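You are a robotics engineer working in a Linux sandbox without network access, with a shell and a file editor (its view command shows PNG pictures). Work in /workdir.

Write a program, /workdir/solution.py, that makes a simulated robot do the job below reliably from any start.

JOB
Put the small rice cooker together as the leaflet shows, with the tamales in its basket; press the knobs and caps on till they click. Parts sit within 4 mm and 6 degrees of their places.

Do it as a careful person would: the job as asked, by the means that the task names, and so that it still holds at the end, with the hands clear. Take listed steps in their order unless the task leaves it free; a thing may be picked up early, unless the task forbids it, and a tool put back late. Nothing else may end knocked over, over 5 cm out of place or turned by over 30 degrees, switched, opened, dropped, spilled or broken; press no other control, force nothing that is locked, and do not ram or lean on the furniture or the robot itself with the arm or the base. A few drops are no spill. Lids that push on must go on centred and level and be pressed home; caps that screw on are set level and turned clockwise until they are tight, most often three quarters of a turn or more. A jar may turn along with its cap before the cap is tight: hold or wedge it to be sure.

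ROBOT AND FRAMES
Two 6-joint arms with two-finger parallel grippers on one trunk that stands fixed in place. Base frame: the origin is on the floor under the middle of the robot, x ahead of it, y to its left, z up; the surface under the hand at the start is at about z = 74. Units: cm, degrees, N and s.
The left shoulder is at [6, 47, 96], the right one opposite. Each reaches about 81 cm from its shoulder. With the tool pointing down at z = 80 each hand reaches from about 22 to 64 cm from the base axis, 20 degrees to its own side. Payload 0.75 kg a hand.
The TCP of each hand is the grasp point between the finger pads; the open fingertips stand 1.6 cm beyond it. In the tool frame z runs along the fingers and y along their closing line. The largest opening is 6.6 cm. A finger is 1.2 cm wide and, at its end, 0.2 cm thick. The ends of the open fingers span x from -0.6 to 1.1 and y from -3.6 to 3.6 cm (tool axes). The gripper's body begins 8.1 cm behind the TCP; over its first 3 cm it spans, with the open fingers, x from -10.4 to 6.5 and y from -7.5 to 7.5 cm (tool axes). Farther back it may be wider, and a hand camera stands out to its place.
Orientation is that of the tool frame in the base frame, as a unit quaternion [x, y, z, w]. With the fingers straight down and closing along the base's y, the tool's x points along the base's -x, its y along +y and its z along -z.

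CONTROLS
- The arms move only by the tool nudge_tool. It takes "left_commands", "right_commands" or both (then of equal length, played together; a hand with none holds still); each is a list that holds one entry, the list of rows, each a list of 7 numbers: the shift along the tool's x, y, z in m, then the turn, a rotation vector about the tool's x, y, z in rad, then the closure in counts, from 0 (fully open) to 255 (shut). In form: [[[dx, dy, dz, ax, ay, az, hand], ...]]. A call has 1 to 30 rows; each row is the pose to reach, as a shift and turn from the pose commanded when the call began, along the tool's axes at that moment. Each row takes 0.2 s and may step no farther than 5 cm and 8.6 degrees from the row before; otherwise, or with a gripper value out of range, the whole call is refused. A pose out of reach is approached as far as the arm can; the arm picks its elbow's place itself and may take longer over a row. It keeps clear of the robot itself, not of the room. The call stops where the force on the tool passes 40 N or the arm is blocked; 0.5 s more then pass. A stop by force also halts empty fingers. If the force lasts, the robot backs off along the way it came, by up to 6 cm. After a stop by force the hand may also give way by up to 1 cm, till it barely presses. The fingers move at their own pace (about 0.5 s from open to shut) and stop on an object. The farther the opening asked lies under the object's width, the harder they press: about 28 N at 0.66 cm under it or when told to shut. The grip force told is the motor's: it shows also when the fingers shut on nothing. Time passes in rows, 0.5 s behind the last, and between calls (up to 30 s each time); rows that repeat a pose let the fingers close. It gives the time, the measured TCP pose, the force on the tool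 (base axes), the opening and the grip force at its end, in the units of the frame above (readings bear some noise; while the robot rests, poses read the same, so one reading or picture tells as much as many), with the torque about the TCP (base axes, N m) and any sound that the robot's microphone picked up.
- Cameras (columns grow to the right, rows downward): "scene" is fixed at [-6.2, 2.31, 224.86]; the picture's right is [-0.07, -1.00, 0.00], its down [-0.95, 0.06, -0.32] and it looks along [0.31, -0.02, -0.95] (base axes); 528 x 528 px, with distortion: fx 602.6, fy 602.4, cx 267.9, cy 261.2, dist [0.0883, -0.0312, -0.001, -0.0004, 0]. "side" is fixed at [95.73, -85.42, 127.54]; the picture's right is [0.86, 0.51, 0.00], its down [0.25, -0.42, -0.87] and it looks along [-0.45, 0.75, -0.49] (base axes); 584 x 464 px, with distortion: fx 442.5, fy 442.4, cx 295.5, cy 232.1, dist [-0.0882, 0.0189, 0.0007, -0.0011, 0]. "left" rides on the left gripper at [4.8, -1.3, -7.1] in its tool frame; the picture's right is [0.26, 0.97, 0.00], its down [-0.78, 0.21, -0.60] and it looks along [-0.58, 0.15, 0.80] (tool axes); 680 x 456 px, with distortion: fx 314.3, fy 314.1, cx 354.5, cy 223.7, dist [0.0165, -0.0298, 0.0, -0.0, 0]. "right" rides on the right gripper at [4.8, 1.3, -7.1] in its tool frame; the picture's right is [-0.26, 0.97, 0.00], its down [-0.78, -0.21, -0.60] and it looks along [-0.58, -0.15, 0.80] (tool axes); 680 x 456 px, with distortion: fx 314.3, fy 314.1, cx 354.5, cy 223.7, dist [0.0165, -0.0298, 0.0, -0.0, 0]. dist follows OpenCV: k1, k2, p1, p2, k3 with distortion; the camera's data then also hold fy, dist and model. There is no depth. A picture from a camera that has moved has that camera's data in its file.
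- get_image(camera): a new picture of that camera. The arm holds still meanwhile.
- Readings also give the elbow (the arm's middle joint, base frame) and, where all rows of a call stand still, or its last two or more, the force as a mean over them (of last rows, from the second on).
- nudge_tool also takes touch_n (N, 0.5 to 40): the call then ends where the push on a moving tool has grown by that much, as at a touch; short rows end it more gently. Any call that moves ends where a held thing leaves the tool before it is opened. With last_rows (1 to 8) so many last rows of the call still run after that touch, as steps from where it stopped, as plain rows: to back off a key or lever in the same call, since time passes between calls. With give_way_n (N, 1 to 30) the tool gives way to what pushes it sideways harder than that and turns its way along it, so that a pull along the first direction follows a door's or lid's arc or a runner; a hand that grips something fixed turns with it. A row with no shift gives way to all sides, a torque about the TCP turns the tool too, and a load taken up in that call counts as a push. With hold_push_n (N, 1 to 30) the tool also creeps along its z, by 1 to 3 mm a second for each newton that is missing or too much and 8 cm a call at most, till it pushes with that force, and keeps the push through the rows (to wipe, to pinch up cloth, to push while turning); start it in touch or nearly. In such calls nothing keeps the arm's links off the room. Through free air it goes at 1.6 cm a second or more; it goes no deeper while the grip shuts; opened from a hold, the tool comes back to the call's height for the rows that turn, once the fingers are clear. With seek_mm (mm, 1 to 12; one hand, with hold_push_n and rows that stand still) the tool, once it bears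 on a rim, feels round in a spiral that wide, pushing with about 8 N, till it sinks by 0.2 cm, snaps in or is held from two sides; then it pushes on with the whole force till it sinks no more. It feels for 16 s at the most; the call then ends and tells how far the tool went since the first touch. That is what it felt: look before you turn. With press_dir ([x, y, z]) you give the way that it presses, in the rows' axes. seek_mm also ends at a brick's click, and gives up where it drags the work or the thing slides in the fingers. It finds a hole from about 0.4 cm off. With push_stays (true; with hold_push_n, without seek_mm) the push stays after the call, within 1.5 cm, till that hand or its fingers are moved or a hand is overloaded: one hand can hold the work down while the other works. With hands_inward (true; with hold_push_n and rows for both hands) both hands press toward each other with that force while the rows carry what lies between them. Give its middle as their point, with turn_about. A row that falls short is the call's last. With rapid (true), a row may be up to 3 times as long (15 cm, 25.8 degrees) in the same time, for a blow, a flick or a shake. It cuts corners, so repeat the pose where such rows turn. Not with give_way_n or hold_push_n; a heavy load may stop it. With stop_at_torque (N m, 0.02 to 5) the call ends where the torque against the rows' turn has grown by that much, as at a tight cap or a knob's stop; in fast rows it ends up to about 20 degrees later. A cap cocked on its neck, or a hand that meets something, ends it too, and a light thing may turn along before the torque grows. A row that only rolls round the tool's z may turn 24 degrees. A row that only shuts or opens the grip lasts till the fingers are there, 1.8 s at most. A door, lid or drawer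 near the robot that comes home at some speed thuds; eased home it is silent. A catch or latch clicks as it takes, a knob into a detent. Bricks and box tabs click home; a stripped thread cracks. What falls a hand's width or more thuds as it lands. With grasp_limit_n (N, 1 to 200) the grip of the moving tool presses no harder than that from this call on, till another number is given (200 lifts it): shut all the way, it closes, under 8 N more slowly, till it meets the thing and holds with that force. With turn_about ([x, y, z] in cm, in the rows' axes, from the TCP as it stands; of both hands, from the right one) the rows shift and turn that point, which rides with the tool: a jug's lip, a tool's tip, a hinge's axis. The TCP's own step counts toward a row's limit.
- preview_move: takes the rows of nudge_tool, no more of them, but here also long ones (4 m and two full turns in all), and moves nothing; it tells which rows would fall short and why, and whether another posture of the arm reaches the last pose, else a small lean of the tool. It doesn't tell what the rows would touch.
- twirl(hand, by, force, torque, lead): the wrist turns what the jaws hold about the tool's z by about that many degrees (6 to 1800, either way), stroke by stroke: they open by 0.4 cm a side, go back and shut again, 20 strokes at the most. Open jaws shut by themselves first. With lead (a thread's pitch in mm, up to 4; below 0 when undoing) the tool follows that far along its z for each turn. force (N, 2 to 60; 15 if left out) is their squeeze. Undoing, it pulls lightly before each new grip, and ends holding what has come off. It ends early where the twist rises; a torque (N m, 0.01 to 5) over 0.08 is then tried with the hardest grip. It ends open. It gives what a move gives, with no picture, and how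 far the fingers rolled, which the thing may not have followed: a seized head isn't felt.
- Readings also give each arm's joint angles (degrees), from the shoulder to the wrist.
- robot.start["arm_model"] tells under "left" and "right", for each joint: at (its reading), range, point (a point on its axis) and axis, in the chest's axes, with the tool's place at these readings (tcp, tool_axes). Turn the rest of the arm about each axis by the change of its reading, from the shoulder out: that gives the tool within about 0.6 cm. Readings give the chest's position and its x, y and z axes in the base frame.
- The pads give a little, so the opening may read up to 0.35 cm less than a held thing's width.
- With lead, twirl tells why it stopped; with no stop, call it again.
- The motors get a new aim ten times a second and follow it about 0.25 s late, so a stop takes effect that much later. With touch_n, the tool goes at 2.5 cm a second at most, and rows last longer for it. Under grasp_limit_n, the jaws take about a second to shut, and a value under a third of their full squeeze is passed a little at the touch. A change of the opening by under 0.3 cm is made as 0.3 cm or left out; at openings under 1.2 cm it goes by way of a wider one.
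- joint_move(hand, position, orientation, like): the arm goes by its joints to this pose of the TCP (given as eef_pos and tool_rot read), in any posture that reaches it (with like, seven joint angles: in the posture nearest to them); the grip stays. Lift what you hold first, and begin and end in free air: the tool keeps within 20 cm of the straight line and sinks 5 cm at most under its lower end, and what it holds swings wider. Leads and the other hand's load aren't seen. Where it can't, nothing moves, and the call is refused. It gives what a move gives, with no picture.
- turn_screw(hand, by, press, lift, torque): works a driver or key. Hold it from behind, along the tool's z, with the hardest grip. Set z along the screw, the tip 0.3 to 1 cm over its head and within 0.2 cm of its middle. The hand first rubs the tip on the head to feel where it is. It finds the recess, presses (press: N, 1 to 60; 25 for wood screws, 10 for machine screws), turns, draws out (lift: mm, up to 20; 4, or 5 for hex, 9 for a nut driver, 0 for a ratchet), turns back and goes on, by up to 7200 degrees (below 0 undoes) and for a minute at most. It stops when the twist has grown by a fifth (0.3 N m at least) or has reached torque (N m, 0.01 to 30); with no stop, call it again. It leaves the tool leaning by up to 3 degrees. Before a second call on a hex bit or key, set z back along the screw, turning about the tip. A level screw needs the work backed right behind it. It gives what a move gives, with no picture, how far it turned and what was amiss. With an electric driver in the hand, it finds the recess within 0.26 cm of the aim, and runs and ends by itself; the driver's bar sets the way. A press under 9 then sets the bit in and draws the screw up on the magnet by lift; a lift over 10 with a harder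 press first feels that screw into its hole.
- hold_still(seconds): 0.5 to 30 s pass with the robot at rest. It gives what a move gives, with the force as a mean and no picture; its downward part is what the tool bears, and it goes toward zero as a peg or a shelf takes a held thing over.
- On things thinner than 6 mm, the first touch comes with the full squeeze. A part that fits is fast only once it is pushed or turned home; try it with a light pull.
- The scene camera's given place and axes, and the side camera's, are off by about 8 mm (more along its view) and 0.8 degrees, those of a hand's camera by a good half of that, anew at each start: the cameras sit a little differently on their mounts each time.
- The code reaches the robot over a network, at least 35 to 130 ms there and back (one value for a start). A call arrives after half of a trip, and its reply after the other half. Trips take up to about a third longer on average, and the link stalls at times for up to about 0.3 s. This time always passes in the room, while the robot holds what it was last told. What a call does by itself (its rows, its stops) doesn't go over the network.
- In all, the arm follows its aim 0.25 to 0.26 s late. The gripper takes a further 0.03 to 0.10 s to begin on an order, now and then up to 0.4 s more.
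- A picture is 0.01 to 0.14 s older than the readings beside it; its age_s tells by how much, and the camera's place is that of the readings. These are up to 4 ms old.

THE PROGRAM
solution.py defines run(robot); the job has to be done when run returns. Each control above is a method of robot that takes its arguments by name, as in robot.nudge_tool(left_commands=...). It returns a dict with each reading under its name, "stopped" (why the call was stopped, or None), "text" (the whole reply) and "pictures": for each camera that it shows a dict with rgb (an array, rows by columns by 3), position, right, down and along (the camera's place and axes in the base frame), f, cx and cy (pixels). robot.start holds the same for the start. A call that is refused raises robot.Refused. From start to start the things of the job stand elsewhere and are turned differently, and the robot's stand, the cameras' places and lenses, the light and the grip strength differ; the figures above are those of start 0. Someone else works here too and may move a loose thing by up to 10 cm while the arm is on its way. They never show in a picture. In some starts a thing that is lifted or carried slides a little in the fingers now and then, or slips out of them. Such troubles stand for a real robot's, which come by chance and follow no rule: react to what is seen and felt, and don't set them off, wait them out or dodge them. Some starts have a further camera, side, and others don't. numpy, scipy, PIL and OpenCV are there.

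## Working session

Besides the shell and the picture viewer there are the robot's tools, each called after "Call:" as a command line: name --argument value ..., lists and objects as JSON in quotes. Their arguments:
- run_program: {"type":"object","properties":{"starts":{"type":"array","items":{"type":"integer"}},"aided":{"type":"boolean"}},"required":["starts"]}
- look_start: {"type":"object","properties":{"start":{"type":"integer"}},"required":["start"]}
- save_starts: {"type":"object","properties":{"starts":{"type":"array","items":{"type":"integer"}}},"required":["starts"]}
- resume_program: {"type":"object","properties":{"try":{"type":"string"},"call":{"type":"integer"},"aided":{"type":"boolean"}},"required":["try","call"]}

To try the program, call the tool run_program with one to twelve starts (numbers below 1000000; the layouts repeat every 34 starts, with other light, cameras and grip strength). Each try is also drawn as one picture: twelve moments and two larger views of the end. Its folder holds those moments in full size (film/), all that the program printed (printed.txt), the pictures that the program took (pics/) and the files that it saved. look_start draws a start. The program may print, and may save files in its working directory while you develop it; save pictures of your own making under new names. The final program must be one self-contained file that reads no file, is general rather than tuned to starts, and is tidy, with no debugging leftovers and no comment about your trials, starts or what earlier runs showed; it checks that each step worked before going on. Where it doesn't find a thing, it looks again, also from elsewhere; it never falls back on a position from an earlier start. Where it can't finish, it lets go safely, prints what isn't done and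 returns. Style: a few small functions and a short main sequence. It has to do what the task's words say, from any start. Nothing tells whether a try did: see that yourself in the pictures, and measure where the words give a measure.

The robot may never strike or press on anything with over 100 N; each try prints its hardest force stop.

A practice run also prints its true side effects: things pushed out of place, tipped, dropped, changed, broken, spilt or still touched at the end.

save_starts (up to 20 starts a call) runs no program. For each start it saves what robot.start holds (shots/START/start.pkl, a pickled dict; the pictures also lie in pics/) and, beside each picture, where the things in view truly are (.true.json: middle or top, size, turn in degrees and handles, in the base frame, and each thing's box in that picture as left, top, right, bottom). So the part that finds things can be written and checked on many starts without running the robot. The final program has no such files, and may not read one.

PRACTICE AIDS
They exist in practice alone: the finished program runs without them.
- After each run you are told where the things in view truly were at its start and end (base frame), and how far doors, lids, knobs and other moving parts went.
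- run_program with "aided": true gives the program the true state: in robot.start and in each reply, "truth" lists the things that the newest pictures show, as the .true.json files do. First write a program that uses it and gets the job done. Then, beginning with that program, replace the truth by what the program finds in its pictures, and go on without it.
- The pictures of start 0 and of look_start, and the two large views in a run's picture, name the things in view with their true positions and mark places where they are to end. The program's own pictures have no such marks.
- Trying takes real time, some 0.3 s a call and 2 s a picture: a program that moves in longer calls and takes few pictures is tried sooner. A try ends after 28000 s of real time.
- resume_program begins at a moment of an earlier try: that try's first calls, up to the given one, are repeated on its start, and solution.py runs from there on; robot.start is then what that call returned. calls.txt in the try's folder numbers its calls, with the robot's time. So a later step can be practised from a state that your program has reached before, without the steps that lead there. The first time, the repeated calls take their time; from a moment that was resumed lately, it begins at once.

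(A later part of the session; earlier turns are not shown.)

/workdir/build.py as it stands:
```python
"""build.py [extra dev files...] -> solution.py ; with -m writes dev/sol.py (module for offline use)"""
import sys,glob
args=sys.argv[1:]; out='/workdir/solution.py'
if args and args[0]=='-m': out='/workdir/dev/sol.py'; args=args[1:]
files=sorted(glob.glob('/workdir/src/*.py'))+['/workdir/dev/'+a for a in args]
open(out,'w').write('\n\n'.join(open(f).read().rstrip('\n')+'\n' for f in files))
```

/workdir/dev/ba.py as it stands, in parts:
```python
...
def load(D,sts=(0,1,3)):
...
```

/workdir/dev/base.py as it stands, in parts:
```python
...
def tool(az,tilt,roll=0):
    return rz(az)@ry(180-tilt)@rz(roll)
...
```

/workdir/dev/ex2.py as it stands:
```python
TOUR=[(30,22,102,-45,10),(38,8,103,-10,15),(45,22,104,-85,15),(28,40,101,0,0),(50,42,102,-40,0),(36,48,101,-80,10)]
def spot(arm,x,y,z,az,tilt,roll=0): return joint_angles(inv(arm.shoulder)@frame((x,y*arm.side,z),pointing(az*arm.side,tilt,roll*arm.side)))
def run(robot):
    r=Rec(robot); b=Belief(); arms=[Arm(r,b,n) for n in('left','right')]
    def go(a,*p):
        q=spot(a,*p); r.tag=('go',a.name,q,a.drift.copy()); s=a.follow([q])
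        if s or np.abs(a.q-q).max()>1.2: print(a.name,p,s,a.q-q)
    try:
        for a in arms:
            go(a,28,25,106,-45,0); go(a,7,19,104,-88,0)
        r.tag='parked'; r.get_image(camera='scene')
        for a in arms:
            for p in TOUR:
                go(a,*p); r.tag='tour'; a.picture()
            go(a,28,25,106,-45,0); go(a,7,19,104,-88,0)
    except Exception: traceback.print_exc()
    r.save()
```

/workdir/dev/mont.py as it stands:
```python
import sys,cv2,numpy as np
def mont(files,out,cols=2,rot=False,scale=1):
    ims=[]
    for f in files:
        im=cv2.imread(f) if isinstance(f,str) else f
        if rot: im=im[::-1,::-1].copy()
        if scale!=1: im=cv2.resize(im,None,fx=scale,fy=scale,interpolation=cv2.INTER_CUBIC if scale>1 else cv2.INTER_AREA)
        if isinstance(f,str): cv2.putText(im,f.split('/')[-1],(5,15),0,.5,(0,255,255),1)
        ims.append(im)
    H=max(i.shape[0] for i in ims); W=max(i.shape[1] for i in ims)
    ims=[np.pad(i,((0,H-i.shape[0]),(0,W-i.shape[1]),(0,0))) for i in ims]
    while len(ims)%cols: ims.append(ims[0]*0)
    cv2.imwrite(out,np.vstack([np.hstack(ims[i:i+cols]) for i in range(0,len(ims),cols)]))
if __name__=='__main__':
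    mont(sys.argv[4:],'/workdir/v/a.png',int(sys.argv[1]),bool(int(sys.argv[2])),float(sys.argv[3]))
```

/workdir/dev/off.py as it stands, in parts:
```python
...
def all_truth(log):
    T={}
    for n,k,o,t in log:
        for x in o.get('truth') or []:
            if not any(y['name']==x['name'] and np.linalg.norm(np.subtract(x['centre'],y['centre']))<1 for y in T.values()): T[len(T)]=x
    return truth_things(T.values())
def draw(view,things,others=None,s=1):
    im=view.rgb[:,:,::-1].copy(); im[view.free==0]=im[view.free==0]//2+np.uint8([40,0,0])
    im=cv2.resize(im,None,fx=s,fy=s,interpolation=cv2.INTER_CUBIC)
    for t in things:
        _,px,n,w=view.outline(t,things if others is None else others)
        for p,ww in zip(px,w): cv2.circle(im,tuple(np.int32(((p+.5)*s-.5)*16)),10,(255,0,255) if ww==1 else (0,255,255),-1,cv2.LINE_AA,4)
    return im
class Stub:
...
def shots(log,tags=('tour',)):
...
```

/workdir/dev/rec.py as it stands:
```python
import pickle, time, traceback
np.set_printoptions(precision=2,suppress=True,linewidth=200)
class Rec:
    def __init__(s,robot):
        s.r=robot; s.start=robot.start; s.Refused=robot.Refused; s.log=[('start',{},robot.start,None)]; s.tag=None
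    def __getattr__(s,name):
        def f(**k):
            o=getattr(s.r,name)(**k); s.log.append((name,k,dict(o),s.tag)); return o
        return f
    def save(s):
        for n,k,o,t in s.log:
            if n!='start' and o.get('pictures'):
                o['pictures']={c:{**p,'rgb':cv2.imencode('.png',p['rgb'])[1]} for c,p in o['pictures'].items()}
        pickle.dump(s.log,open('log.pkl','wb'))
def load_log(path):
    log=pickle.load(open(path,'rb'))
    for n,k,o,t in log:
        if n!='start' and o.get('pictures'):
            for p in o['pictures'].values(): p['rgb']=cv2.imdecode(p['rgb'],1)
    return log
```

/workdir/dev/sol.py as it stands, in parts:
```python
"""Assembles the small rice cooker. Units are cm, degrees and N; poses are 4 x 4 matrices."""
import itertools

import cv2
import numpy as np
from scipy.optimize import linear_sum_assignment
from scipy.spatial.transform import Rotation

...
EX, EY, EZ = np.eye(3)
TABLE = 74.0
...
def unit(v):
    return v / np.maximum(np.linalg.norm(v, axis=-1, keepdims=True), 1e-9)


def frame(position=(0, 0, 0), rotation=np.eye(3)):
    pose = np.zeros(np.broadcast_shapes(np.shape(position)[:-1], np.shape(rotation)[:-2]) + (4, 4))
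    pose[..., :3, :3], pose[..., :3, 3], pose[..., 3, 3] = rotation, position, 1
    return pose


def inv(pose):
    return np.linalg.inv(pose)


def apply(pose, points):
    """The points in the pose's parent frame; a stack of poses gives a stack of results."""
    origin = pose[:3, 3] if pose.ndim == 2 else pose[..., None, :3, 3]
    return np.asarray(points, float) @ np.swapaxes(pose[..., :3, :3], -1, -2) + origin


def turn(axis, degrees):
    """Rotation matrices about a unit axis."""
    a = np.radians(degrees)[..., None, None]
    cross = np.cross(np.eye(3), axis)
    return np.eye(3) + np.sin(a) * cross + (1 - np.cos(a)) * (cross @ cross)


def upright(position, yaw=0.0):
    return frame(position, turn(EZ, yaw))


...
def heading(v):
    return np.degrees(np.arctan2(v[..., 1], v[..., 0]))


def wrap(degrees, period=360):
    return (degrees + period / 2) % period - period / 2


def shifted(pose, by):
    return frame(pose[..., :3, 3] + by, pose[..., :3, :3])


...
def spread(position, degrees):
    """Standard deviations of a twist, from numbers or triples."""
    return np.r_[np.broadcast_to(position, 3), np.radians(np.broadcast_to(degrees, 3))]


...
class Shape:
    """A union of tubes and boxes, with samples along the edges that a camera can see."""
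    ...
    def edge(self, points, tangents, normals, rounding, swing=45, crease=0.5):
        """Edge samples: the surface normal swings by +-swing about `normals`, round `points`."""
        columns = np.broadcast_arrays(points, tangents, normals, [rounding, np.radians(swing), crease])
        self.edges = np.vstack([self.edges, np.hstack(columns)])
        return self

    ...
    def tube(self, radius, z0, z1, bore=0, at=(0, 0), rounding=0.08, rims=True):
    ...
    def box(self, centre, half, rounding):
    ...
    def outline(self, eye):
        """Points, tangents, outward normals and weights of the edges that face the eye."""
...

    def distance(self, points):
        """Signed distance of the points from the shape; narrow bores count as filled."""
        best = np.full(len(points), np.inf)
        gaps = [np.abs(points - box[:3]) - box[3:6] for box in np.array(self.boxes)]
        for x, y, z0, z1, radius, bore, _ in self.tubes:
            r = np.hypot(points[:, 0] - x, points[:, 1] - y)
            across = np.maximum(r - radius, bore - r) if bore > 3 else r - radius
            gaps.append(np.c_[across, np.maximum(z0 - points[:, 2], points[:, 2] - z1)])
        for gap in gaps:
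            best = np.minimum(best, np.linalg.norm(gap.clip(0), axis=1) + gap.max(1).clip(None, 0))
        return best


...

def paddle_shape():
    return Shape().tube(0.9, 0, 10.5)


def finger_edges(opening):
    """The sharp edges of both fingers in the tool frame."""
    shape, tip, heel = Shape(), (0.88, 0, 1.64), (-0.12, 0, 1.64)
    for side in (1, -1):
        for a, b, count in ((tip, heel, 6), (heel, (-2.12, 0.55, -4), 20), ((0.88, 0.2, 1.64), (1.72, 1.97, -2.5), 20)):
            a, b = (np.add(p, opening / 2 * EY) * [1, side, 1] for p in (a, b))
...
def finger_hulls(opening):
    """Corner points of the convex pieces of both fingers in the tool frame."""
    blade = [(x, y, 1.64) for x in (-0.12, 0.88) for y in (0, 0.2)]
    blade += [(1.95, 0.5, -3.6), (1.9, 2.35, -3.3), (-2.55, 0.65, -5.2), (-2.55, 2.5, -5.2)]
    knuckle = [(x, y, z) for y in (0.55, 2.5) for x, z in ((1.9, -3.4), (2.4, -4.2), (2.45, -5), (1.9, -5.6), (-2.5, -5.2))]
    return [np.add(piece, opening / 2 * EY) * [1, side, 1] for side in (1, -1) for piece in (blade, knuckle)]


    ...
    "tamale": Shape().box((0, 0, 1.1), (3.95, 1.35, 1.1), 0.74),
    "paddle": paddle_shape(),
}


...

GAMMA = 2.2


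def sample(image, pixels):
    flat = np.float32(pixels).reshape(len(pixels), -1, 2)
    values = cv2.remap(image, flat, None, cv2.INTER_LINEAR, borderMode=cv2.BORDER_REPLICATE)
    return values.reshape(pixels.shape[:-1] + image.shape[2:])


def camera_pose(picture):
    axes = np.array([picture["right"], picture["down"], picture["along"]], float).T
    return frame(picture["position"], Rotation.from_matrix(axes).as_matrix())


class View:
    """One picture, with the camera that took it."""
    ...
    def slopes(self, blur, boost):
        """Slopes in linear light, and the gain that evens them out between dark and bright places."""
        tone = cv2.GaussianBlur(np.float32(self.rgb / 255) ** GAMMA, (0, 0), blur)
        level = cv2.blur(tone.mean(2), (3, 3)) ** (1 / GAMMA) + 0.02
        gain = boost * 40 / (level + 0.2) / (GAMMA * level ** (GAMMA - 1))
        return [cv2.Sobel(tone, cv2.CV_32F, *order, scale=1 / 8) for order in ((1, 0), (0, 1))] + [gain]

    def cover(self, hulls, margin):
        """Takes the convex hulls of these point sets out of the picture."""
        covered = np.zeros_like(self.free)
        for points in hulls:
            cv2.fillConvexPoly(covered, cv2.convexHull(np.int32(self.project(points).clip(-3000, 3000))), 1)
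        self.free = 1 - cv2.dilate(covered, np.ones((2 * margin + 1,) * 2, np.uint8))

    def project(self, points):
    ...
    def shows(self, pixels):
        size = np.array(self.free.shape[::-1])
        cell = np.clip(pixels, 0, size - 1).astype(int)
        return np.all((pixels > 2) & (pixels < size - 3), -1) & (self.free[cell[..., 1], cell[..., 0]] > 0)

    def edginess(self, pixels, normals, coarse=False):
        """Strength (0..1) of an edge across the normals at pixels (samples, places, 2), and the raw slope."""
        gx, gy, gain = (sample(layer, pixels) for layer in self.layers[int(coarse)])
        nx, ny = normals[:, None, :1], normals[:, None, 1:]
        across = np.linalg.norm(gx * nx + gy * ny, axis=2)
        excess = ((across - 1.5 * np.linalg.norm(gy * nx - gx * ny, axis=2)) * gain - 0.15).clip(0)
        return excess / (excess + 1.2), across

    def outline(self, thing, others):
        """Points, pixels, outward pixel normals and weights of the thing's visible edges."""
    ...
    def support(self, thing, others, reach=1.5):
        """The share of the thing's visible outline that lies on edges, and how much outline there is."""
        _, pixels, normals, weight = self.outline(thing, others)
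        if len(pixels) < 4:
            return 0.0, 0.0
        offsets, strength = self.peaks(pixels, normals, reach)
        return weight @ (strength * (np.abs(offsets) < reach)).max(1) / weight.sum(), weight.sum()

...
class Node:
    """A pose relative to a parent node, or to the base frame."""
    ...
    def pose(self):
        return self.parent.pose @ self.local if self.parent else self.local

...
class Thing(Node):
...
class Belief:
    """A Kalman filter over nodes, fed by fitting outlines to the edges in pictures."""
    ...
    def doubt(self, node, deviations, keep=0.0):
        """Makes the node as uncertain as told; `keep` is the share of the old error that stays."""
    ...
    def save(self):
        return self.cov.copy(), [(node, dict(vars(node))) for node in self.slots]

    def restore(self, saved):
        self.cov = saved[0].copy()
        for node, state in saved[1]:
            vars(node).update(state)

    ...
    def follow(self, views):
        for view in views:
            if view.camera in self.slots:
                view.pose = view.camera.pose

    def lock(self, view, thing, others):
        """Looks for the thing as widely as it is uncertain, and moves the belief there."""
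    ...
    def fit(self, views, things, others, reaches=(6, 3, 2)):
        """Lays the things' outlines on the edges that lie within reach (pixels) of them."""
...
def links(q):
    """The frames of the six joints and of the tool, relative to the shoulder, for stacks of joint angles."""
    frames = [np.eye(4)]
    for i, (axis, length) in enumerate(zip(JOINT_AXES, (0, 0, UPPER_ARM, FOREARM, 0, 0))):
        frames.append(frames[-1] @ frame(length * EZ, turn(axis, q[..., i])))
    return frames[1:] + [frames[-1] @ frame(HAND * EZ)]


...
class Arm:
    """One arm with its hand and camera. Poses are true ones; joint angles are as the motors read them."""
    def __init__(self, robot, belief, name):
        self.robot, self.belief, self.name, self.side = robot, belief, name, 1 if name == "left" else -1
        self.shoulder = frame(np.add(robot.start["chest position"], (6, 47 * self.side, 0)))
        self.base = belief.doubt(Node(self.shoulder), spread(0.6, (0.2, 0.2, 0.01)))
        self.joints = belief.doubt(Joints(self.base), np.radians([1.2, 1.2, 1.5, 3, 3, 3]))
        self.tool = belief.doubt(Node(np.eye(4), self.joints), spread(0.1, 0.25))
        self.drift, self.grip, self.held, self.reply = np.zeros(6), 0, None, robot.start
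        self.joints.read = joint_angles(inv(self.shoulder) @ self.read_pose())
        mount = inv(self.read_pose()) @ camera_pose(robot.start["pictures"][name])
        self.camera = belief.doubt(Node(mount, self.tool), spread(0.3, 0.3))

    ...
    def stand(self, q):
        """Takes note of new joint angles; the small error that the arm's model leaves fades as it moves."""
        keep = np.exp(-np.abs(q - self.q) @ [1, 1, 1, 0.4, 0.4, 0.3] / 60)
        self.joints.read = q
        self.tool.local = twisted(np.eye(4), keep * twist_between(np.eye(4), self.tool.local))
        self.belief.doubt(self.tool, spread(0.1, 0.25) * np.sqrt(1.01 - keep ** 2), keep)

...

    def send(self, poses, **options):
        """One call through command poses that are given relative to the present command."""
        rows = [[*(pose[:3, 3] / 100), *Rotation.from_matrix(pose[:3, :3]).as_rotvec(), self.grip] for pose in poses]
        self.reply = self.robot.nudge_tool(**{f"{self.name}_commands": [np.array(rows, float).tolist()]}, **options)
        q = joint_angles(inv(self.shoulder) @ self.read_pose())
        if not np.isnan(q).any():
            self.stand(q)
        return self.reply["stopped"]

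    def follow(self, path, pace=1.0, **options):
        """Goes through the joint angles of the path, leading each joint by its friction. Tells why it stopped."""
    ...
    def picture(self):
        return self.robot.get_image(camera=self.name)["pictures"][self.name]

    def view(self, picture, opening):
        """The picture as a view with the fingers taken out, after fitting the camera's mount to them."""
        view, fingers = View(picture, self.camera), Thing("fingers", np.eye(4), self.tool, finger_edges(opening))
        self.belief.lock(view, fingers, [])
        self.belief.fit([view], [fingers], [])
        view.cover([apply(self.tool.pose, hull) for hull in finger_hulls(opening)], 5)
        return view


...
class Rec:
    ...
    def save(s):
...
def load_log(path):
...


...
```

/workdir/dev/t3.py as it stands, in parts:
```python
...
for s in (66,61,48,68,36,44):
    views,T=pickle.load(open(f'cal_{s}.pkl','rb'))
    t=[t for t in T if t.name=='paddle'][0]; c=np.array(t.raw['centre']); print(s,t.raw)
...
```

View /workdir/v/a.png

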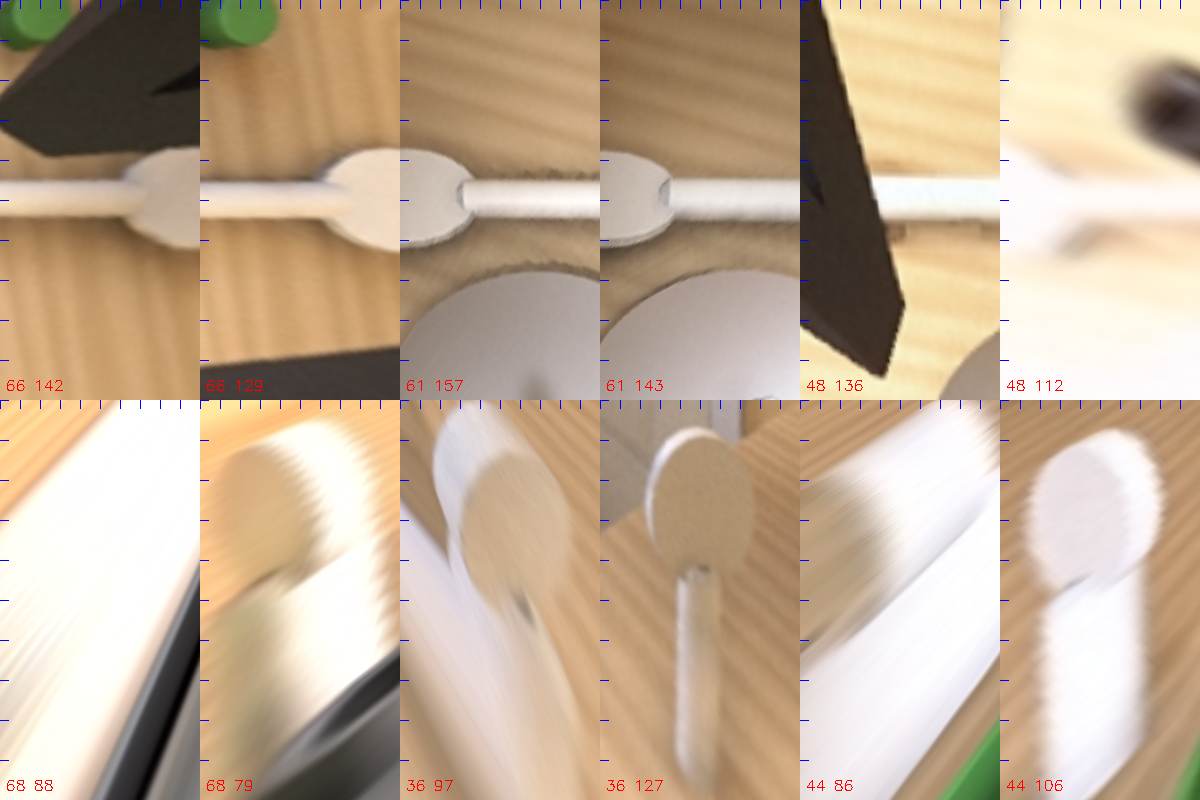

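```bash
cd /workdir/src; python - <<'E'
s=open('b_shapes.py').read()
s=s.replace('''def paddle_shape():
    return Shape().tube(0.9, 0, 10.5)
''','''def paddle_shape():
    shape = Shape().tube(0.9, 0, 10.2)
    shape.boxes += [(0, 0, 13.3, 2.4, 0.3, 1.9, 0.15), (0, 0, 13.3, 1.3, 0.3, 3.55, 0.15)]
    radial = turn(EY, np.arange(-150, 151, 7.5)) @ EZ
    outward = unit(radial / [2.6, 1, 3.7])
    for face in (EY, -EY):
        shape.edge(radial * [2.55, 0, 3.65] + 13.3 * EZ + 0.25 * face, np.cross(EY, outward), unit(outward + face), 0.05)
    return shape
''')
s=s.replace('''    def distance(self, points):''','''    def hulls(self):
        """The corner points of each convex piece."""
        ring, corners = turn(EZ, np.arange(0, 360, 20)) @ EX, np.array(list(itertools.product((-1, 1), repeat=3)))
        return ([np.vstack([ring * radius + [x, y, z] for z in (z0, z1)]) for x, y, z0, z1, radius, *_ in self.tubes]
                + [box[:3] + corners * box[3:6] for box in np.array(self.boxes)])

    def distance(self, points):''')
s=s.replace('''    "paddle": paddle_shape(),
''','''    "paddle": paddle_shape(),
    "paddle socket": Shape().tube(1.5, 0, 3.3, 1.1), "valve socket": Shape().tube(1.0, 0, 1.1, 0.55),
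''')
open('b_shapes.py','w').write(s)
s=open('c_vision.py').read()
s=s.replace('''    def cover(self, hulls, margin):
        """Takes the convex hulls of these point sets out of the picture."""
        covered = np.zeros_like(self.free)
        for points in hulls:
            cv2.fillConvexPoly(covered, cv2.convexHull(np.int32(self.project(points).clip(-3000, 3000))), 1)
        self.free = 1 - cv2.dilate(covered, np.ones((2 * margin + 1,) * 2, np.uint8))
''','''    def without(self, hulls, margin):
        """The picture's free part less the convex hulls of these point sets."""
        covered = np.zeros_like(self.free)
        for points in hulls:
            if np.all((points - self.pose[:3, 3]) @ self.pose[:3, 2] > -1):
                cv2.fillConvexPoly(covered, cv2.convexHull(np.int32(self.project(points).clip(-3000, 3000))), 1)
        return self.free * (1 - cv2.dilate(covered, np.ones((2 * margin + 1,) * 2, np.uint8)))

    @functools.cached_property
    def colours(self):
        """Lightness, redness and blueness of each pixel, as log ratios to those of the wooden table."""
        pixels = self.project(table_grid(1.5).reshape(-1, 3))
        seen = np.float32(sample(self.rgb, np.vstack([pixels[self.shows(pixels)], self.centre])))
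        seen = seen[(seen[:, 2] < 0.78 * seen[:, 0]) & (seen[:, 0] > seen[:, 1]) & (seen[:, 0] > 60)]
        log = np.log((self.rgb + np.float32(8)) / (np.median(np.vstack([seen, WOOD]), 0) + 8))
        return np.float32(np.dstack([log.mean(2), log[..., 0] - log[..., 1], log[..., 2] - log[..., 1]]))
''')
s=s.replace('''GAMMA = 2.2
''','''GAMMA = 2.2
WOOD = (188, 154, 114)


def table_grid(cell, low=(22, -68), high=(84, 68)):
    x, y = np.meshgrid(np.arange(low[0], high[0], cell), np.arange(low[1], high[1], cell))
    return np.dstack([x, y, np.full_like(x, TABLE + 0.2, float)])
''')
open('c_vision.py','w').write(s)
s=open('a_geometry.py').read()
s=s.replace('import itertools\n','import functools\nimport itertools\nfrom collections import namedtuple\n').replace('from scipy.optimize import linear_sum_assignment\n','')
open('a_geometry.py','w').write(s)
s=open('e_arm.py').read()
s=s.replace('''        view.cover([apply(self.tool.pose, hull) for hull in finger_hulls(opening)], 5)
''','''        view.free = view.without([apply(self.tool.pose, hull) for hull in finger_hulls(opening)], 5)
''').replace('spread(0.6, (0.2, 0.2, 0.01))','spread(0.9, (0.25, 0.25, 0.01))')
s=s.replace('''    def send(self''','''    def hulls(self):
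        """Rough convex pieces round the upper arm, the forearm and the hand."""
        spine = [(self.base.pose @ links(self.q)[i])[:3, 3] for i in (1, 2, 4, 6)]
        star = np.vstack([np.eye(3), -np.eye(3)])
        return [np.vstack([a + star * r, b + star * r]) for a, b, r in zip(spine, spine[1:], (7, 6, 9))]

    def send(self''')
open('e_arm.py','w').write(s)
E
cat > f_find.py <<'E'
# ---------------------------------------------------------------- finding things

# mean and deviation of lightness, redness and blueness (see View.colours)
WHITE = (0.40, -0.17, 0.23), (0.22, 0.10, 0.10)
GREY = (0.17, -0.16, 0.26), (0.20, 0.09, 0.10)
BLACK = (-1.15, -0.13, 0.28), (0.40, 0.15, 0.20)
SLATE = (-0.70, -0.18, 0.30), (0.30, 0.15, 0.20)
GREEN = (-0.45, -0.60, -0.32), (0.45, 0.18, 0.18)
BLUE = (-0.20, -0.50, 0.62), (0.45, 0.17, 0.20)
RED = (-0.60, 0.85, 0.00), (0.45, 0.35, 0.25)
ORANGE = (-0.30, 0.45, -0.55), (0.40, 0.20, 0.25)
MAIZE = (0.12, -0.04, -0.17), (0.22, 0.07, 0.08)

# Half length and half width from above, height, and the least turn after which it looks the same (0: round).
Kind = namedtuple("Kind", "colour length width height period")
KINDS = {
    "body": Kind(WHITE, 9.2, 9.2, 11.5, 360), "basket": Kind(GREEN, 8.3, 8.3, 5.0, 180),
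    "pot": Kind(BLACK, 7.5, 7.5, 9.4, 0), "outer lid": Kind(WHITE, 8.9, 8.9, 2.4, 360),
    "inner lid": Kind(GREY, 8.4, 8.4, 1.0, 0), "drip cup": Kind(BLUE, 2.3, 2.3, 4.8, 0),
    "vent cap": Kind(GREEN, 1.45, 1.45, 1.7, 0), "button cap": Kind(ORANGE, 1.05, 1.05, 1.6, 0),
    "float valve": Kind(RED, 0.8, 0.8, 2.7, 0), "paddle holder": Kind(BLACK, 2.0, 2.0, 6.1, 0),
    "lid knob": Kind(BLACK, 1.9, 1.9, 2.2, 0), "paddle": Kind(WHITE, 0.9, 0.9, 17.0, 180),
    "timer knob": Kind(GREY, 1.35, 1.35, 1.8, 0), "tamale": Kind(MAIZE, 3.9, 1.3, 2.2, 180),
    "paddle socket": Kind(SLATE, 1.5, 1.5, 3.3, 0), "valve socket": Kind(SLATE, 1.0, 1.0, 1.1, 0),
}
BIG = ("body", "basket", "pot", "outer lid", "inner lid")

# A way to rest on the table: the pose over the middle of its footprint, and that footprint at some heights.
Stance = namedtuple("Stance", "pose length width heights odds")


def stances(name):
    kind = KINDS[name]
    heights = np.arange(kind.height - 0.2, 0, -4) if name == "paddle" else [kind.height - 0.2]
    yield Stance(np.eye(4), kind.length, kind.width, heights, 1.0)
    if name not in BIG and name != "tamale" and "socket" not in name:
        on_side = frame((-kind.height / 2, 0, kind.width), turn(EY, 90) @ turn(EZ, 90))
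        yield Stance(on_side, kind.height / 2, kind.width, [1.5 * kind.width], 0.9)


def colour_map(views, masks, colour, grid, heights):
    """How well the views agree that each place of the grid has the colour at these heights."""
    total, weights = 0.0, 0.05
    for view, mask in zip(views, masks):
        likeness = mask * np.exp(-0.5 * np.square((view.colours - np.float32(colour[0])) / np.float32(colour[1])).sum(2))
        for height in heights:
            pixels = view.project(grid + height * EZ)
            sharpness = np.minimum(view.focal[0] / np.linalg.norm(grid - view.pose[:3, 3], axis=2) / 8, 1) ** 2
            weight = sharpness * view.shows(pixels) / len(heights)
            seen = sample(np.float32(np.dstack([likeness, mask])), pixels)
            total, weights = total + weight * seen[..., 0], weights + weight * seen[..., 1]
    return np.float32(total / weights)


def footprint(stance, yaw, cell, hole):
    """A kernel that is positive on the footprint and negative just round it."""
    reach = int((max(stance.length, stance.width) + 1.5) / cell)
    x, y = np.mgrid[-reach:reach + 1, -reach:reach + 1][::-1] * cell
    x, y = (np.dstack([x, y]) @ turn(EZ, yaw)[:2, :2]).transpose(2, 0, 1)
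    outside = np.hypot((np.abs(x) - abs(stance.length - stance.width)).clip(0), y) - stance.width
    inner, outer = (outside < 0) & (outside > -hole), (outside > 0.3) & (outside < 1.4)
    return np.float32(inner / inner.sum() - 0.7 * outer / outer.sum())


def candidates(name, stance, views, masks, low, high, count):
    """The poses at which the colours look most like the thing, each with how much they do."""
    cell = 0.6 if name in BIG else 0.35
    grid = table_grid(cell, low, high)
    likeness = colour_map(views, masks, KINDS[name].colour, grid, stance.heights)
    yaws = np.arange(0, 180, 15 if stance.length > stance.width + 0.6 else 180)
    hole = 1.5 if name == "body" else 99
    scores = np.array([cv2.filter2D(likeness, -1, footprint(stance, yaw, cell, hole)) for yaw in yaws])
    best = scores.max(0)
    for _ in range(count):
        spot = np.unravel_index(best.argmax(), best.shape)
        if best[spot] > 0.06:
            yield upright(grid[spot], yaws[scores[:, spot[0], spot[1]].argmax()]), best[spot]
        best[np.linalg.norm(grid - grid[spot], axis=2) < max(2, stance.length)] = 0


def agreement(views, thing, others, reach=1.5):
    """The share of the thing's outline that lies on edges, over the views; little outline counts for less."""
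    shares, amounts = np.array([view.support(thing, others, reach) for view in views]).T
    return shares @ amounts / (amounts.sum() + 8)


def looseness(name):
    """How far a thing may tilt (degrees) where it lies on the edge of a mat."""
    return np.array([1, 1, 0]) * min(6, 9 / KINDS[name].length) + [0, 0, 10]


def fitted(name, place, stance, views, others):
    """The thing fitted to the edges near a candidate's place, and how well it lies on them."""
    middle = place[:3, 3] + EZ * stance.heights[0] / 2
    views = sorted((view for view in views if view.shows(view.project(middle))),
                   key=lambda view: np.linalg.norm(view.pose[:3, 3] - middle) / view.focal[0])[:5]
    others = [other for other in others if np.linalg.norm(other.pose[:3, 3] - middle) < 30]
    anchor, belief = Node(place), Belief()
    thing = Thing(name, stance.pose, anchor)
    if not views:
        return thing, 0.0

    def settle(reaches):
        belief.doubt(anchor, spread((0.6, 0.6, 0.2), looseness(name) / (1 if len(views) > 1 else 3)))
        belief.fit(views, [thing], others, reaches)

    def turned(yaw):
        anchor.local = place @ upright((0, 0, 0), yaw)
        return agreement(views, thing, others, 3)

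    settle((7, 4))
    place = anchor.local
    period = KINDS[name].period if stance.odds == 1 else 360
    if period:
        turned(max(np.arange(0, period, 180 if stance.length > stance.width + 0.6 else 7.5), key=turned))
    settle((5, 3, 2))
    return Thing(name, thing.pose), agreement(views, thing, others)


def find(name, views, others, low=(22, -68), high=(84, 68)):
    """The best guess for a thing that is none of the others, and its score."""
    masks = [view.without([apply(other.pose, hull) for other in others for hull in other.shape.hulls()], 2)
             for view in views]
    best, best_score = None, 0.0
    for stance in stances(name):
        for place, likeness in candidates(name, stance, views, masks, low, high, 6 if name == "paddle" else 3):
            thing, share = fitted(name, place, stance, views, others)
            middle = apply(thing.pose, [[0, 0, min(KINDS[name].height / 2, 3)]])
            apart = all(other.shape.distance(apply(inv(other.pose), middle))[0] > 0 for other in others)
            score = apart * stance.odds * share * min(1, likeness / 0.3) ** 0.5
            if score > best_score:
                best, best_score = thing, score
            LOG.append((name, stance.odds, thing.pose[:3, 3], likeness, share, score))
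    return best, best_score


LOG = []
E
cat > g_survey.py <<'E'
def register(belief, view, anchors):
    """Corrects the arm's model from one picture of known things, however far off it still is."""
    before, outcomes = belief.save(), []
    seen = sorted((thing for thing in anchors if view.outline(thing, anchors)[3].sum() > 30),
                  key=lambda thing: -view.outline(thing, anchors)[3].sum())
    for first in range(len(seen)):
        for thing in seen[first:] + seen[:first]:
            belief.lock(view, thing, anchors)
        belief.fit([view], anchors, anchors, (10, 6, 3, 2))
        shares, amounts = np.array([view.support(thing, anchors) for thing in anchors]).T
        outcomes.append((shares @ amounts / (amounts.sum() + 8), belief.save()))
        belief.restore(before)
        if outcomes[-1][0] > 0.55:
            break
    share, state = max(outcomes, key=lambda outcome: outcome[0], default=(0, before))
    belief.restore(state if share > 0.42 else before)
    belief.follow([view])
    return share
E
cd ..; python build.py -m rec.py ex2.py; cd dev; cat > t4.py <<'E'
from off import *
import sol
def err(t,T):
    c=lambda x:apply(x.pose,[[0,0,KINDS[x.name].height/2 if x.name not in BIG else 0]])[0]
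    cs=[(np.array(x.raw['centre']) if x.name not in BIG else x.pose[:3,3],x) for x in T if x.name==t.name]
    if not cs: return np.zeros(3),0
    p,x=min(cs,key=lambda u:np.linalg.norm(u[0]-c(t))); per=KINDS[t.name].period
    return c(t)-p, (wrap(heading(t.pose[:3,0])-x.raw['yaw'],per) if per and x.tilt<45 else 0)
def go(f,verbose=False):
    t0=time.time()
    log=load_log(f); b=Belief(); arms={h:Arm(Stub(log),b,h) for h in('left','right')}
    T=all_truth(log); p=[o['pictures']['scene'] for n,k,o,t in log if t=='parked'][0]
    for a in arms.values(): a.stand(spot(a,7,19,104,-88,0))
    sc=View(p,b.doubt(Node(camera_pose(p)),spread(1,.8))); sc.free=sc.without([h for a in arms.values() for h in a.hulls()],2)
    anchors=[]; out=[]
    for n in BIG:
        t,s=find(n,[sc],anchors)
        out.append('%s %.2f'%(n[:5],s)+(' e%.1f y%.0f'%(np.linalg.norm(err(t,T)[0]),err(t,T)[1]) if t else ''))
        if s>.4: anchors.append(b.doubt(t,spread((5,5,.2),(.7,.7,20))))
    print(f[8:20],' | '.join(out),round(time.time()-t0))
    b.fit([sc],anchors,anchors,(3,2))
    S=shots(log); res=[]
    for rnd in range(2):
        views=[]
        for h,q,o,p in S:
            a=arms[h]; a.stand(q); v=a.view(p,o); res.append(register(b,v,anchors)); views.append(v)
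    b.fit([sc],anchors,anchors,(3,2)); views.append(sc)
    print('   reg',np.min(res[:12]).round(2),np.min(res[12:]).round(2),round(time.time()-t0))
    things=[]; out=[]
    for n in list(KINDS)[:14]+['tamale']*2+list(KINDS)[14:]:
        sol.LOG.clear(); t,s=find(n,views,things)
        if t is None: out.append(n+' NONE'); continue
        e,y=err(t,T)
        if n=='body': e0=e
        rival=max([l[-1] for l in sol.LOG if np.linalg.norm(l[2]-t.pose[:3,3])>3 ]+[0]); other=max([l[-1] for l in sol.LOG if (l[1]==1)!=(t.pose[2,2]>.7) and np.linalg.norm(l[2]-t.pose[:3,3])<=3]+[0])
        bad=np.linalg.norm(e-e0)>.8 and 'socket' not in n or abs(y)>6
        out.append('%s %.2f/%.2f/%.2f'%(n[:3]+n[-2:],s,rival,other)+(' BAD %s y%.0f'%(e-e0,y) if bad else '')+(' lying' if t.pose[2,2]<.7 else ''))
        if verbose: print(n,*sol.LOG,sep='\n      ')
        if s>.3: things.append(t)
    print('  ',' | '.join(out),round(time.time()-t0),flush=True)
    return views,things
if __name__=='__main__':
  for f in sys.argv[1:]:
    views,things=go(f+'/log.pkl')
    mont([draw(v,things) for v in (views[3],views[5],views[9],views[11])],'../v/a.png',2,rot=True)
E
export OMP_NUM_THREADS=1; python t4.py ../runs/008_start{36,40,44,48} > o1 2>&1 & python t4.py ../runs/008_start{59,61,66,68} > o2 2>&1; wait; cat o1 o2
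```

```text
008_start36/ body 0.61 e1.1 y-0 | baske 0.36 e3.0 y0 | pot 0.65 e1.1 y0 | outer 0.25 e36.9 y-105 | inner 0.24 e68.2 y0 1
   reg 0.0 0.0 3
   boddy 0.69/0.13/0.00 | baset 0.69/0.09/0.00 | potot 0.68/0.06/0.00 | outid 0.58/0.13/0.00 | innid 0.53/0.15/0.00 | driup 0.59/0.07/0.16 | venap 0.35/0.00/0.22 | butap 0.70/0.00/0.39 | flove 0.47/0.00/0.23 | pader 0.68/0.17/0.00 | lidob 0.57/0.15/0.34 | padle 0.22/0.22/0.00 BAD [23.05 67.51  0.61] y-15 | timob 0.55/0.24/0.31 | tamle 0.66/0.64/0.00 | tamle 0.64/0.43/0.00 | tamle 0.43/0.23/0.00 | padet 0.20/0.11/0.00 | valet 0.17/0.10/0.00 16
008_start40/ body 0.70 e2.6 y1 | baske 0.61 e2.4 y-1 | pot 0.63 e2.8 y0 | outer 0.67 e2.8 y0 | inner 0.54 e1.8 y0 1
   reg 0.62 0.61 5
   boddy 0.70/0.15/0.00 | baset 0.63/0.13/0.00 | potot 0.67/0.05/0.00 | outid 0.65/0.17/0.00 | innid 0.53/0.13/0.00 | driup 0.66/0.12/0.24 | venap 0.70/0.06/0.46 | butap 0.56/0.00/0.29 | flove 0.56/0.00/0.17 | pader 0.65/0.20/0.00 | lidob 0.61/0.12/0.45 | padle 0.53/0.20/0.00 | timob 0.60/0.17/0.31 | tamle 0.66/0.61/0.00 | tamle 0.61/0.44/0.00 | tamle 0.44/0.23/0.00 | padet 0.23/0.11/0.00 | valet 0.22/0.10/0.00 18
008_start44/ body 0.66 e2.2 y-0 | baske 0.71 e2.2 y8 | pot 0.58 e2.8 y0 | outer 0.73 e3.0 y-0 | inner 0.49 e2.0 y0 1
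   reg 0.55 0.53 5
   boddy 0.64/0.13/0.00 | baset 0.70/0.07/0.00 | potot 0.65/0.10/0.00 | outid 0.67/0.16/0.00 | innid 0.51/0.04/0.00 | driup 0.58/0.23/0.00 | venap 0.69/0.08/0.32 | butap 0.60/0.00/0.34 | flove 0.52/0.00/0.27 | pader 0.69/0.21/0.00 | lidob 0.59/0.15/0.24 | padle 0.43/0.20/0.00 | timob 0.49/0.22/0.28 | tamle 0.73/0.63/0.00 | tamle 0.63/0.63/0.00 | tamle 0.63/0.23/0.00 | padet 0.20/0.17/0.00 | valet 0.13/0.11/0.00 18
008_start48/ body 0.69 e1.4 y-0 | baske 0.65 e1.3 y10 | pot 0.31 e5.7 y0 | outer 0.51 e1.4 y176 | inner 0.49 e1.4 y0 1
   reg 0.52 0.52 5
   boddy 0.70/0.14/0.00 | baset 0.66/0.09/0.00 | potot 0.68/0.10/0.00 | outid 0.65/0.15/0.00 | innid 0.49/0.17/0.00 | driup 0.61/0.21/0.00 | venap 0.71/0.07/0.56 | butap 0.58/0.00/0.32 | flove 0.44/0.00/0.17 | pader 0.69/0.12/0.00 | lidob 0.64/0.16/0.43 | padle 0.40/0.25/0.00 lying | timob 0.63/0.24/0.26 | tamle 0.67/0.65/0.00 | tamle 0.65/0.49/0.00 | tamle 0.49/0.18/0.00 | padet 0.15/0.12/0.00 | valet 0.14/0.12/0.00 17
008_start59/ body 0.69 e0.6 y1 | baske 0.70 e1.0 y-3 | pot 0.65 e0.7 y0 | outer 0.70 e0.5 y1 | inner 0.55 e1.1 y0 1
   reg 0.55 0.55 6
   boddy 0.70/0.12/0.00 | baset 0.72/0.13/0.00 | potot 0.66/0.07/0.00 | outid 0.69/0.17/0.00 | innid 0.51/0.16/0.00 | driup 0.61/0.21/0.00 | venap 0.48/0.00/0.28 | butap 0.52/0.00/0.34 | flove 0.25/0.00/0.19 lying | pader 0.64/0.17/0.00 | lidob 0.49/0.17/0.00 | padle 0.47/0.25/0.00 | timob 0.55/0.22/0.31 | tamle 0.60/0.58/0.00 | tamle 0.58/0.54/0.00 | tamle 0.54/0.27/0.00 | padet 0.24/0.10/0.00 | valet 0.20/0.16/0.00 19
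008_start61/ body 0.62 e0.9 y1 | baske 0.65 e1.1 y3 | pot 0.62 e1.0 y0 | outer 0.81 e1.1 y1 | inner 0.53 e1.3 y0 1
   reg 0.56 0.56 6
   boddy 0.72/0.16/0.00 | baset 0.75/0.11/0.00 | potot 0.67/0.06/0.00 | outid 0.75/0.19/0.00 | innid 0.58/0.16/0.00 | driup 0.59/0.18/0.00 | venap 0.73/0.11/0.58 | butap 0.65/0.00/0.39 | flove 0.49/0.00/0.20 | pader 0.15/0.10/0.00 BAD [ 6.83 47.88 -1.  ] y0 lying | lidob 0.64/0.10/0.29 | padle 0.49/0.29/0.00 lying | timob 0.57/0.23/0.36 | tamle 0.69/0.55/0.00 | tamle 0.55/0.48/0.00 | tamle 0.48/0.23/0.00 | padet 0.19/0.17/0.00 | valet 0.24/0.13/0.00 18
008_start66/ body 0.71 e0.8 y1 | baske 0.63 e0.3 y3 | pot 0.63 e0.9 y0 | outer 0.72 e1.2 y1 | inner 0.48 e0.3 y0 1
   reg 0.54 0.54 6
   boddy 0.68/0.11/0.00 | baset 0.65/0.08/0.00 | potot 0.62/0.06/0.00 | outid 0.69/0.15/0.00 | innid 0.56/0.15/0.00 | driup 0.57/0.20/0.00 | venap 0.70/0.08/0.52 | butap 0.58/0.00/0.35 | flove 0.59/0.00/0.28 | pader 0.15/0.13/0.00 BAD [ 0.19  0.7  -1.01] y0 lying | lidob 0.58/0.26/0.00 | padle 0.44/0.20/0.00 lying | timob 0.58/0.17/0.31 | tamle 0.57/0.55/0.00 | tamle 0.55/0.27/0.00 | tamle 0.36/0.08/0.00 | padet 0.15/0.07/0.00 | valet 0.23/0.11/0.00 18
008_start68/ body 0.66 e1.0 y-0 | baske 0.68 e0.9 y3 | pot 0.29 e3.6 y0 | outer 0.68 e1.0 y0 | inner 0.55 e1.1 y0 1
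   reg 0.56 0.56 4
   boddy 0.68/0.12/0.00 | baset 0.70/0.10/0.00 | potot 0.66/0.08/0.00 | outid 0.66/0.17/0.00 | innid 0.52/0.14/0.00 | driup 0.59/0.20/0.00 | venap 0.66/0.07/0.48 | butap 0.67/0.08/0.41 | flove 0.50/0.00/0.31 | pader 0.66/0.15/0.00 | lidob 0.16/0.12/0.00 BAD [ 9.15 -9.01 -0.05] y0 | padle 0.43/0.23/0.00 | timob 0.57/0.21/0.00 | tamle 0.71/0.68/0.00 | tamle 0.68/0.58/0.00 | tamle 0.58/0.27/0.00 | padet 0.25/0.22/0.00 | valet 0.22/0.09/0.00 16
```

```bash
cd /workdir/dev; cat > t5.py <<'E'
from off import *
import sol
from scipy.optimize import minimize
out=[]
for s in (66,40,59,68):
    views,T=pickle.load(open(f'cal_{s}.pkl','rb'))
    for v in views: v.layers=[v.slopes(.7,1),v.slopes(2.5,2.5)]
    T=[t for t in T if t.tilt<45]
    for n,lo,hi in (('paddle socket',(45,-60),(80,-20)),('valve socket',(45,20),(80,60))):
        t,sc=find(n,views,T,lo,hi); c=t.pose[:3,3]
        vs=sorted([v for v in views if v.shows(v.project(c+np.array([[0,0,0],[0,0,3.]]))).all()],key=lambda v:np.linalg.norm(v.pose[:3,3]-c))[:4]
        def mk(x): return Thing(n,frame((x[0],x[1],74.4)),None,Shape().tube(x[2],0,x[3],x[4]))
        def f(x):
            tot=0
            for v in vs:
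                _,px,nn,w=v.outline(mk(x),T)
                if len(px): tot+=w@v.edginess(px[:,None],nn)[0][:,0]/w.sum()
            return -tot/len(vs)
        best=None
        for h in ((2.5,3,3.5,4) if 'paddle' in n else (.6,1,1.4)):
            x0=np.r_[c[:2],(1.5,h,1.1) if 'paddle' in n else (1,h,.55)]
            r=minimize(f,x0,method='Nelder-Mead',options=dict(initial_simplex=np.vstack([x0,x0+np.eye(5)*.2]),maxfev=250))
            if best is None or r.fun<best.fun: best=r
        print(s,n,best.x,round(best.fun,2))
        for v in vs[:2]:
            p=np.int32(v.project(c+EZ)); im=draw(v,[mk(best.x)],T,4); im=np.pad(im,((200,200),(200,200),(0,0)))[p[1]*4+100:p[1]*4+300,p[0]*4+100:p[0]*4+300]; out.append(im[::-1,::-1])
mont(out,'../v/a.png',8,scale=.8)
E
python t5.py
```

```text
66 paddle socket [ 60.4  -32.86   1.3    2.69   0.87] -0.38
66 valve socket [62.17 25.25  1.13  1.42  1.13] -0.27
40 paddle socket [ 59.42 -31.34   1.25   2.59   1.35] -0.14
40 valve socket [61.97 20.61  0.89  1.08  0.92] -0.05
59 paddle socket [ 61.7  -35.49   0.97   3.08   1.23] -0.46
59 valve socket [62.07 44.89  1.    0.03  0.94] -0.31
68 paddle socket [ 60.26 -40.82   1.17   3.37   1.23] -0.21
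68 valve socket [60.86 32.32  0.76  1.08  0.9 ] -0.66
```

View /workdir/v/a.png

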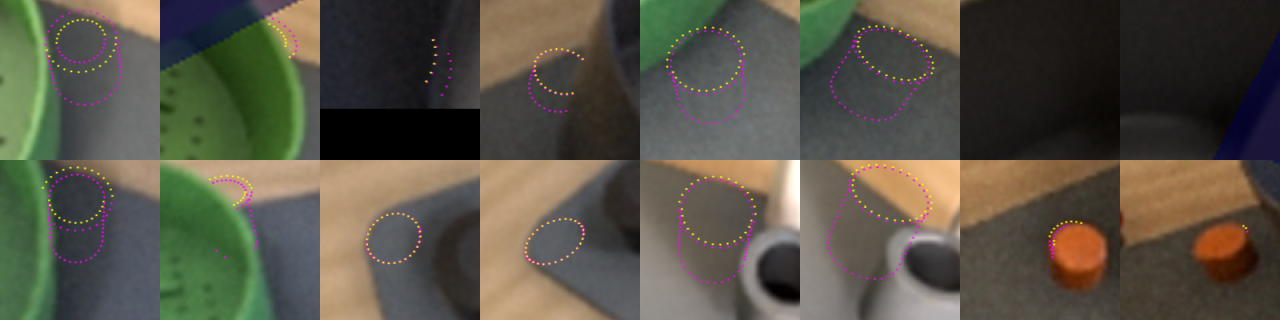

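```bash
cd /workdir/src; python - <<'E'
s=open('f_find.py').read()
s=s.replace('''def fitted(name''','''def best_slide(views, thing, others, reach):
    """The shift along the table, within reach (cm), that lays the thing best on the views' edges."""
    steps = np.linspace(-reach, reach, 21)
    slides = np.dstack([*np.meshgrid(steps, steps), np.zeros((21, 21))]).reshape(-1, 3)
    score = np.zeros(len(slides))
    for view in views:
        points, pixels, normals, weight = (column[::2] for column in view.outline(thing, others))
        if len(points):
            slopes = np.stack([view.project(points + d) - pixels for d in np.eye(3)], 1)
            score += weight @ view.edginess(pixels[:, None] + slides @ slopes, normals)[0]
    return slides[cv2.GaussianBlur(score.reshape(21, 21), (0, 0), 0.8).argmax()]


def fitted(name''')
s=s.replace('''    settle((7, 4))
''','''    anchor.local = shifted(place, best_slide(views, thing, others, 3.5 if name in BIG else 2))
    settle((5, 3))
''')
s=s.replace('''SLATE = (-0.70, -0.18, 0.30), (0.30, 0.15, 0.20)
''','').replace('Kind(SLATE, 1.5, 1.5, 3.3, 0)','Kind(BLACK, 1.0, 1.0, 3.3, 0)').replace('Kind(SLATE, 1.0, 1.0, 1.1, 0)','Kind(BLACK, 0.55, 0.55, 1.1, 0)')
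s=s.replace('''heights = np.arange(kind.height - 0.2, 0, -4) if name == "paddle" else [kind.height - 0.2]''','''heights = np.arange(kind.height - 0.2, 1.5, -3.5) if name.startswith("paddle") else [kind.height - 0.2]''')
s=s.replace('6 if name == "paddle" else 3','6 if KINDS[name].colour in (WHITE, BLACK) and name not in BIG else 3')
open('f_find.py','w').write(s)
E
cd ..; python build.py -m rec.py ex2.py; cd dev; python t5.py
```

```text
66 paddle socket [ 59.39 -43.85   1.5    3.33   0.9 ] -0.66
66 valve socket [53.28 39.58  1.02  0.99  0.43] -0.61
40 paddle socket [ 59.94 -39.57   1.52   3.44   0.92] -0.63
40 valve socket [52.39 32.68  0.55  0.49  0.99] -0.66
59 paddle socket [ 61.01 -46.32   1.5    3.46   0.89] -0.6
59 valve socket [56.07 38.72  0.72  1.32  0.62] -0.59
68 paddle socket [ 59.1  -43.61   1.48   3.53   0.9 ] -0.68
68 valve socket [53.31 40.63  1.02  0.95  0.45] -0.61
```

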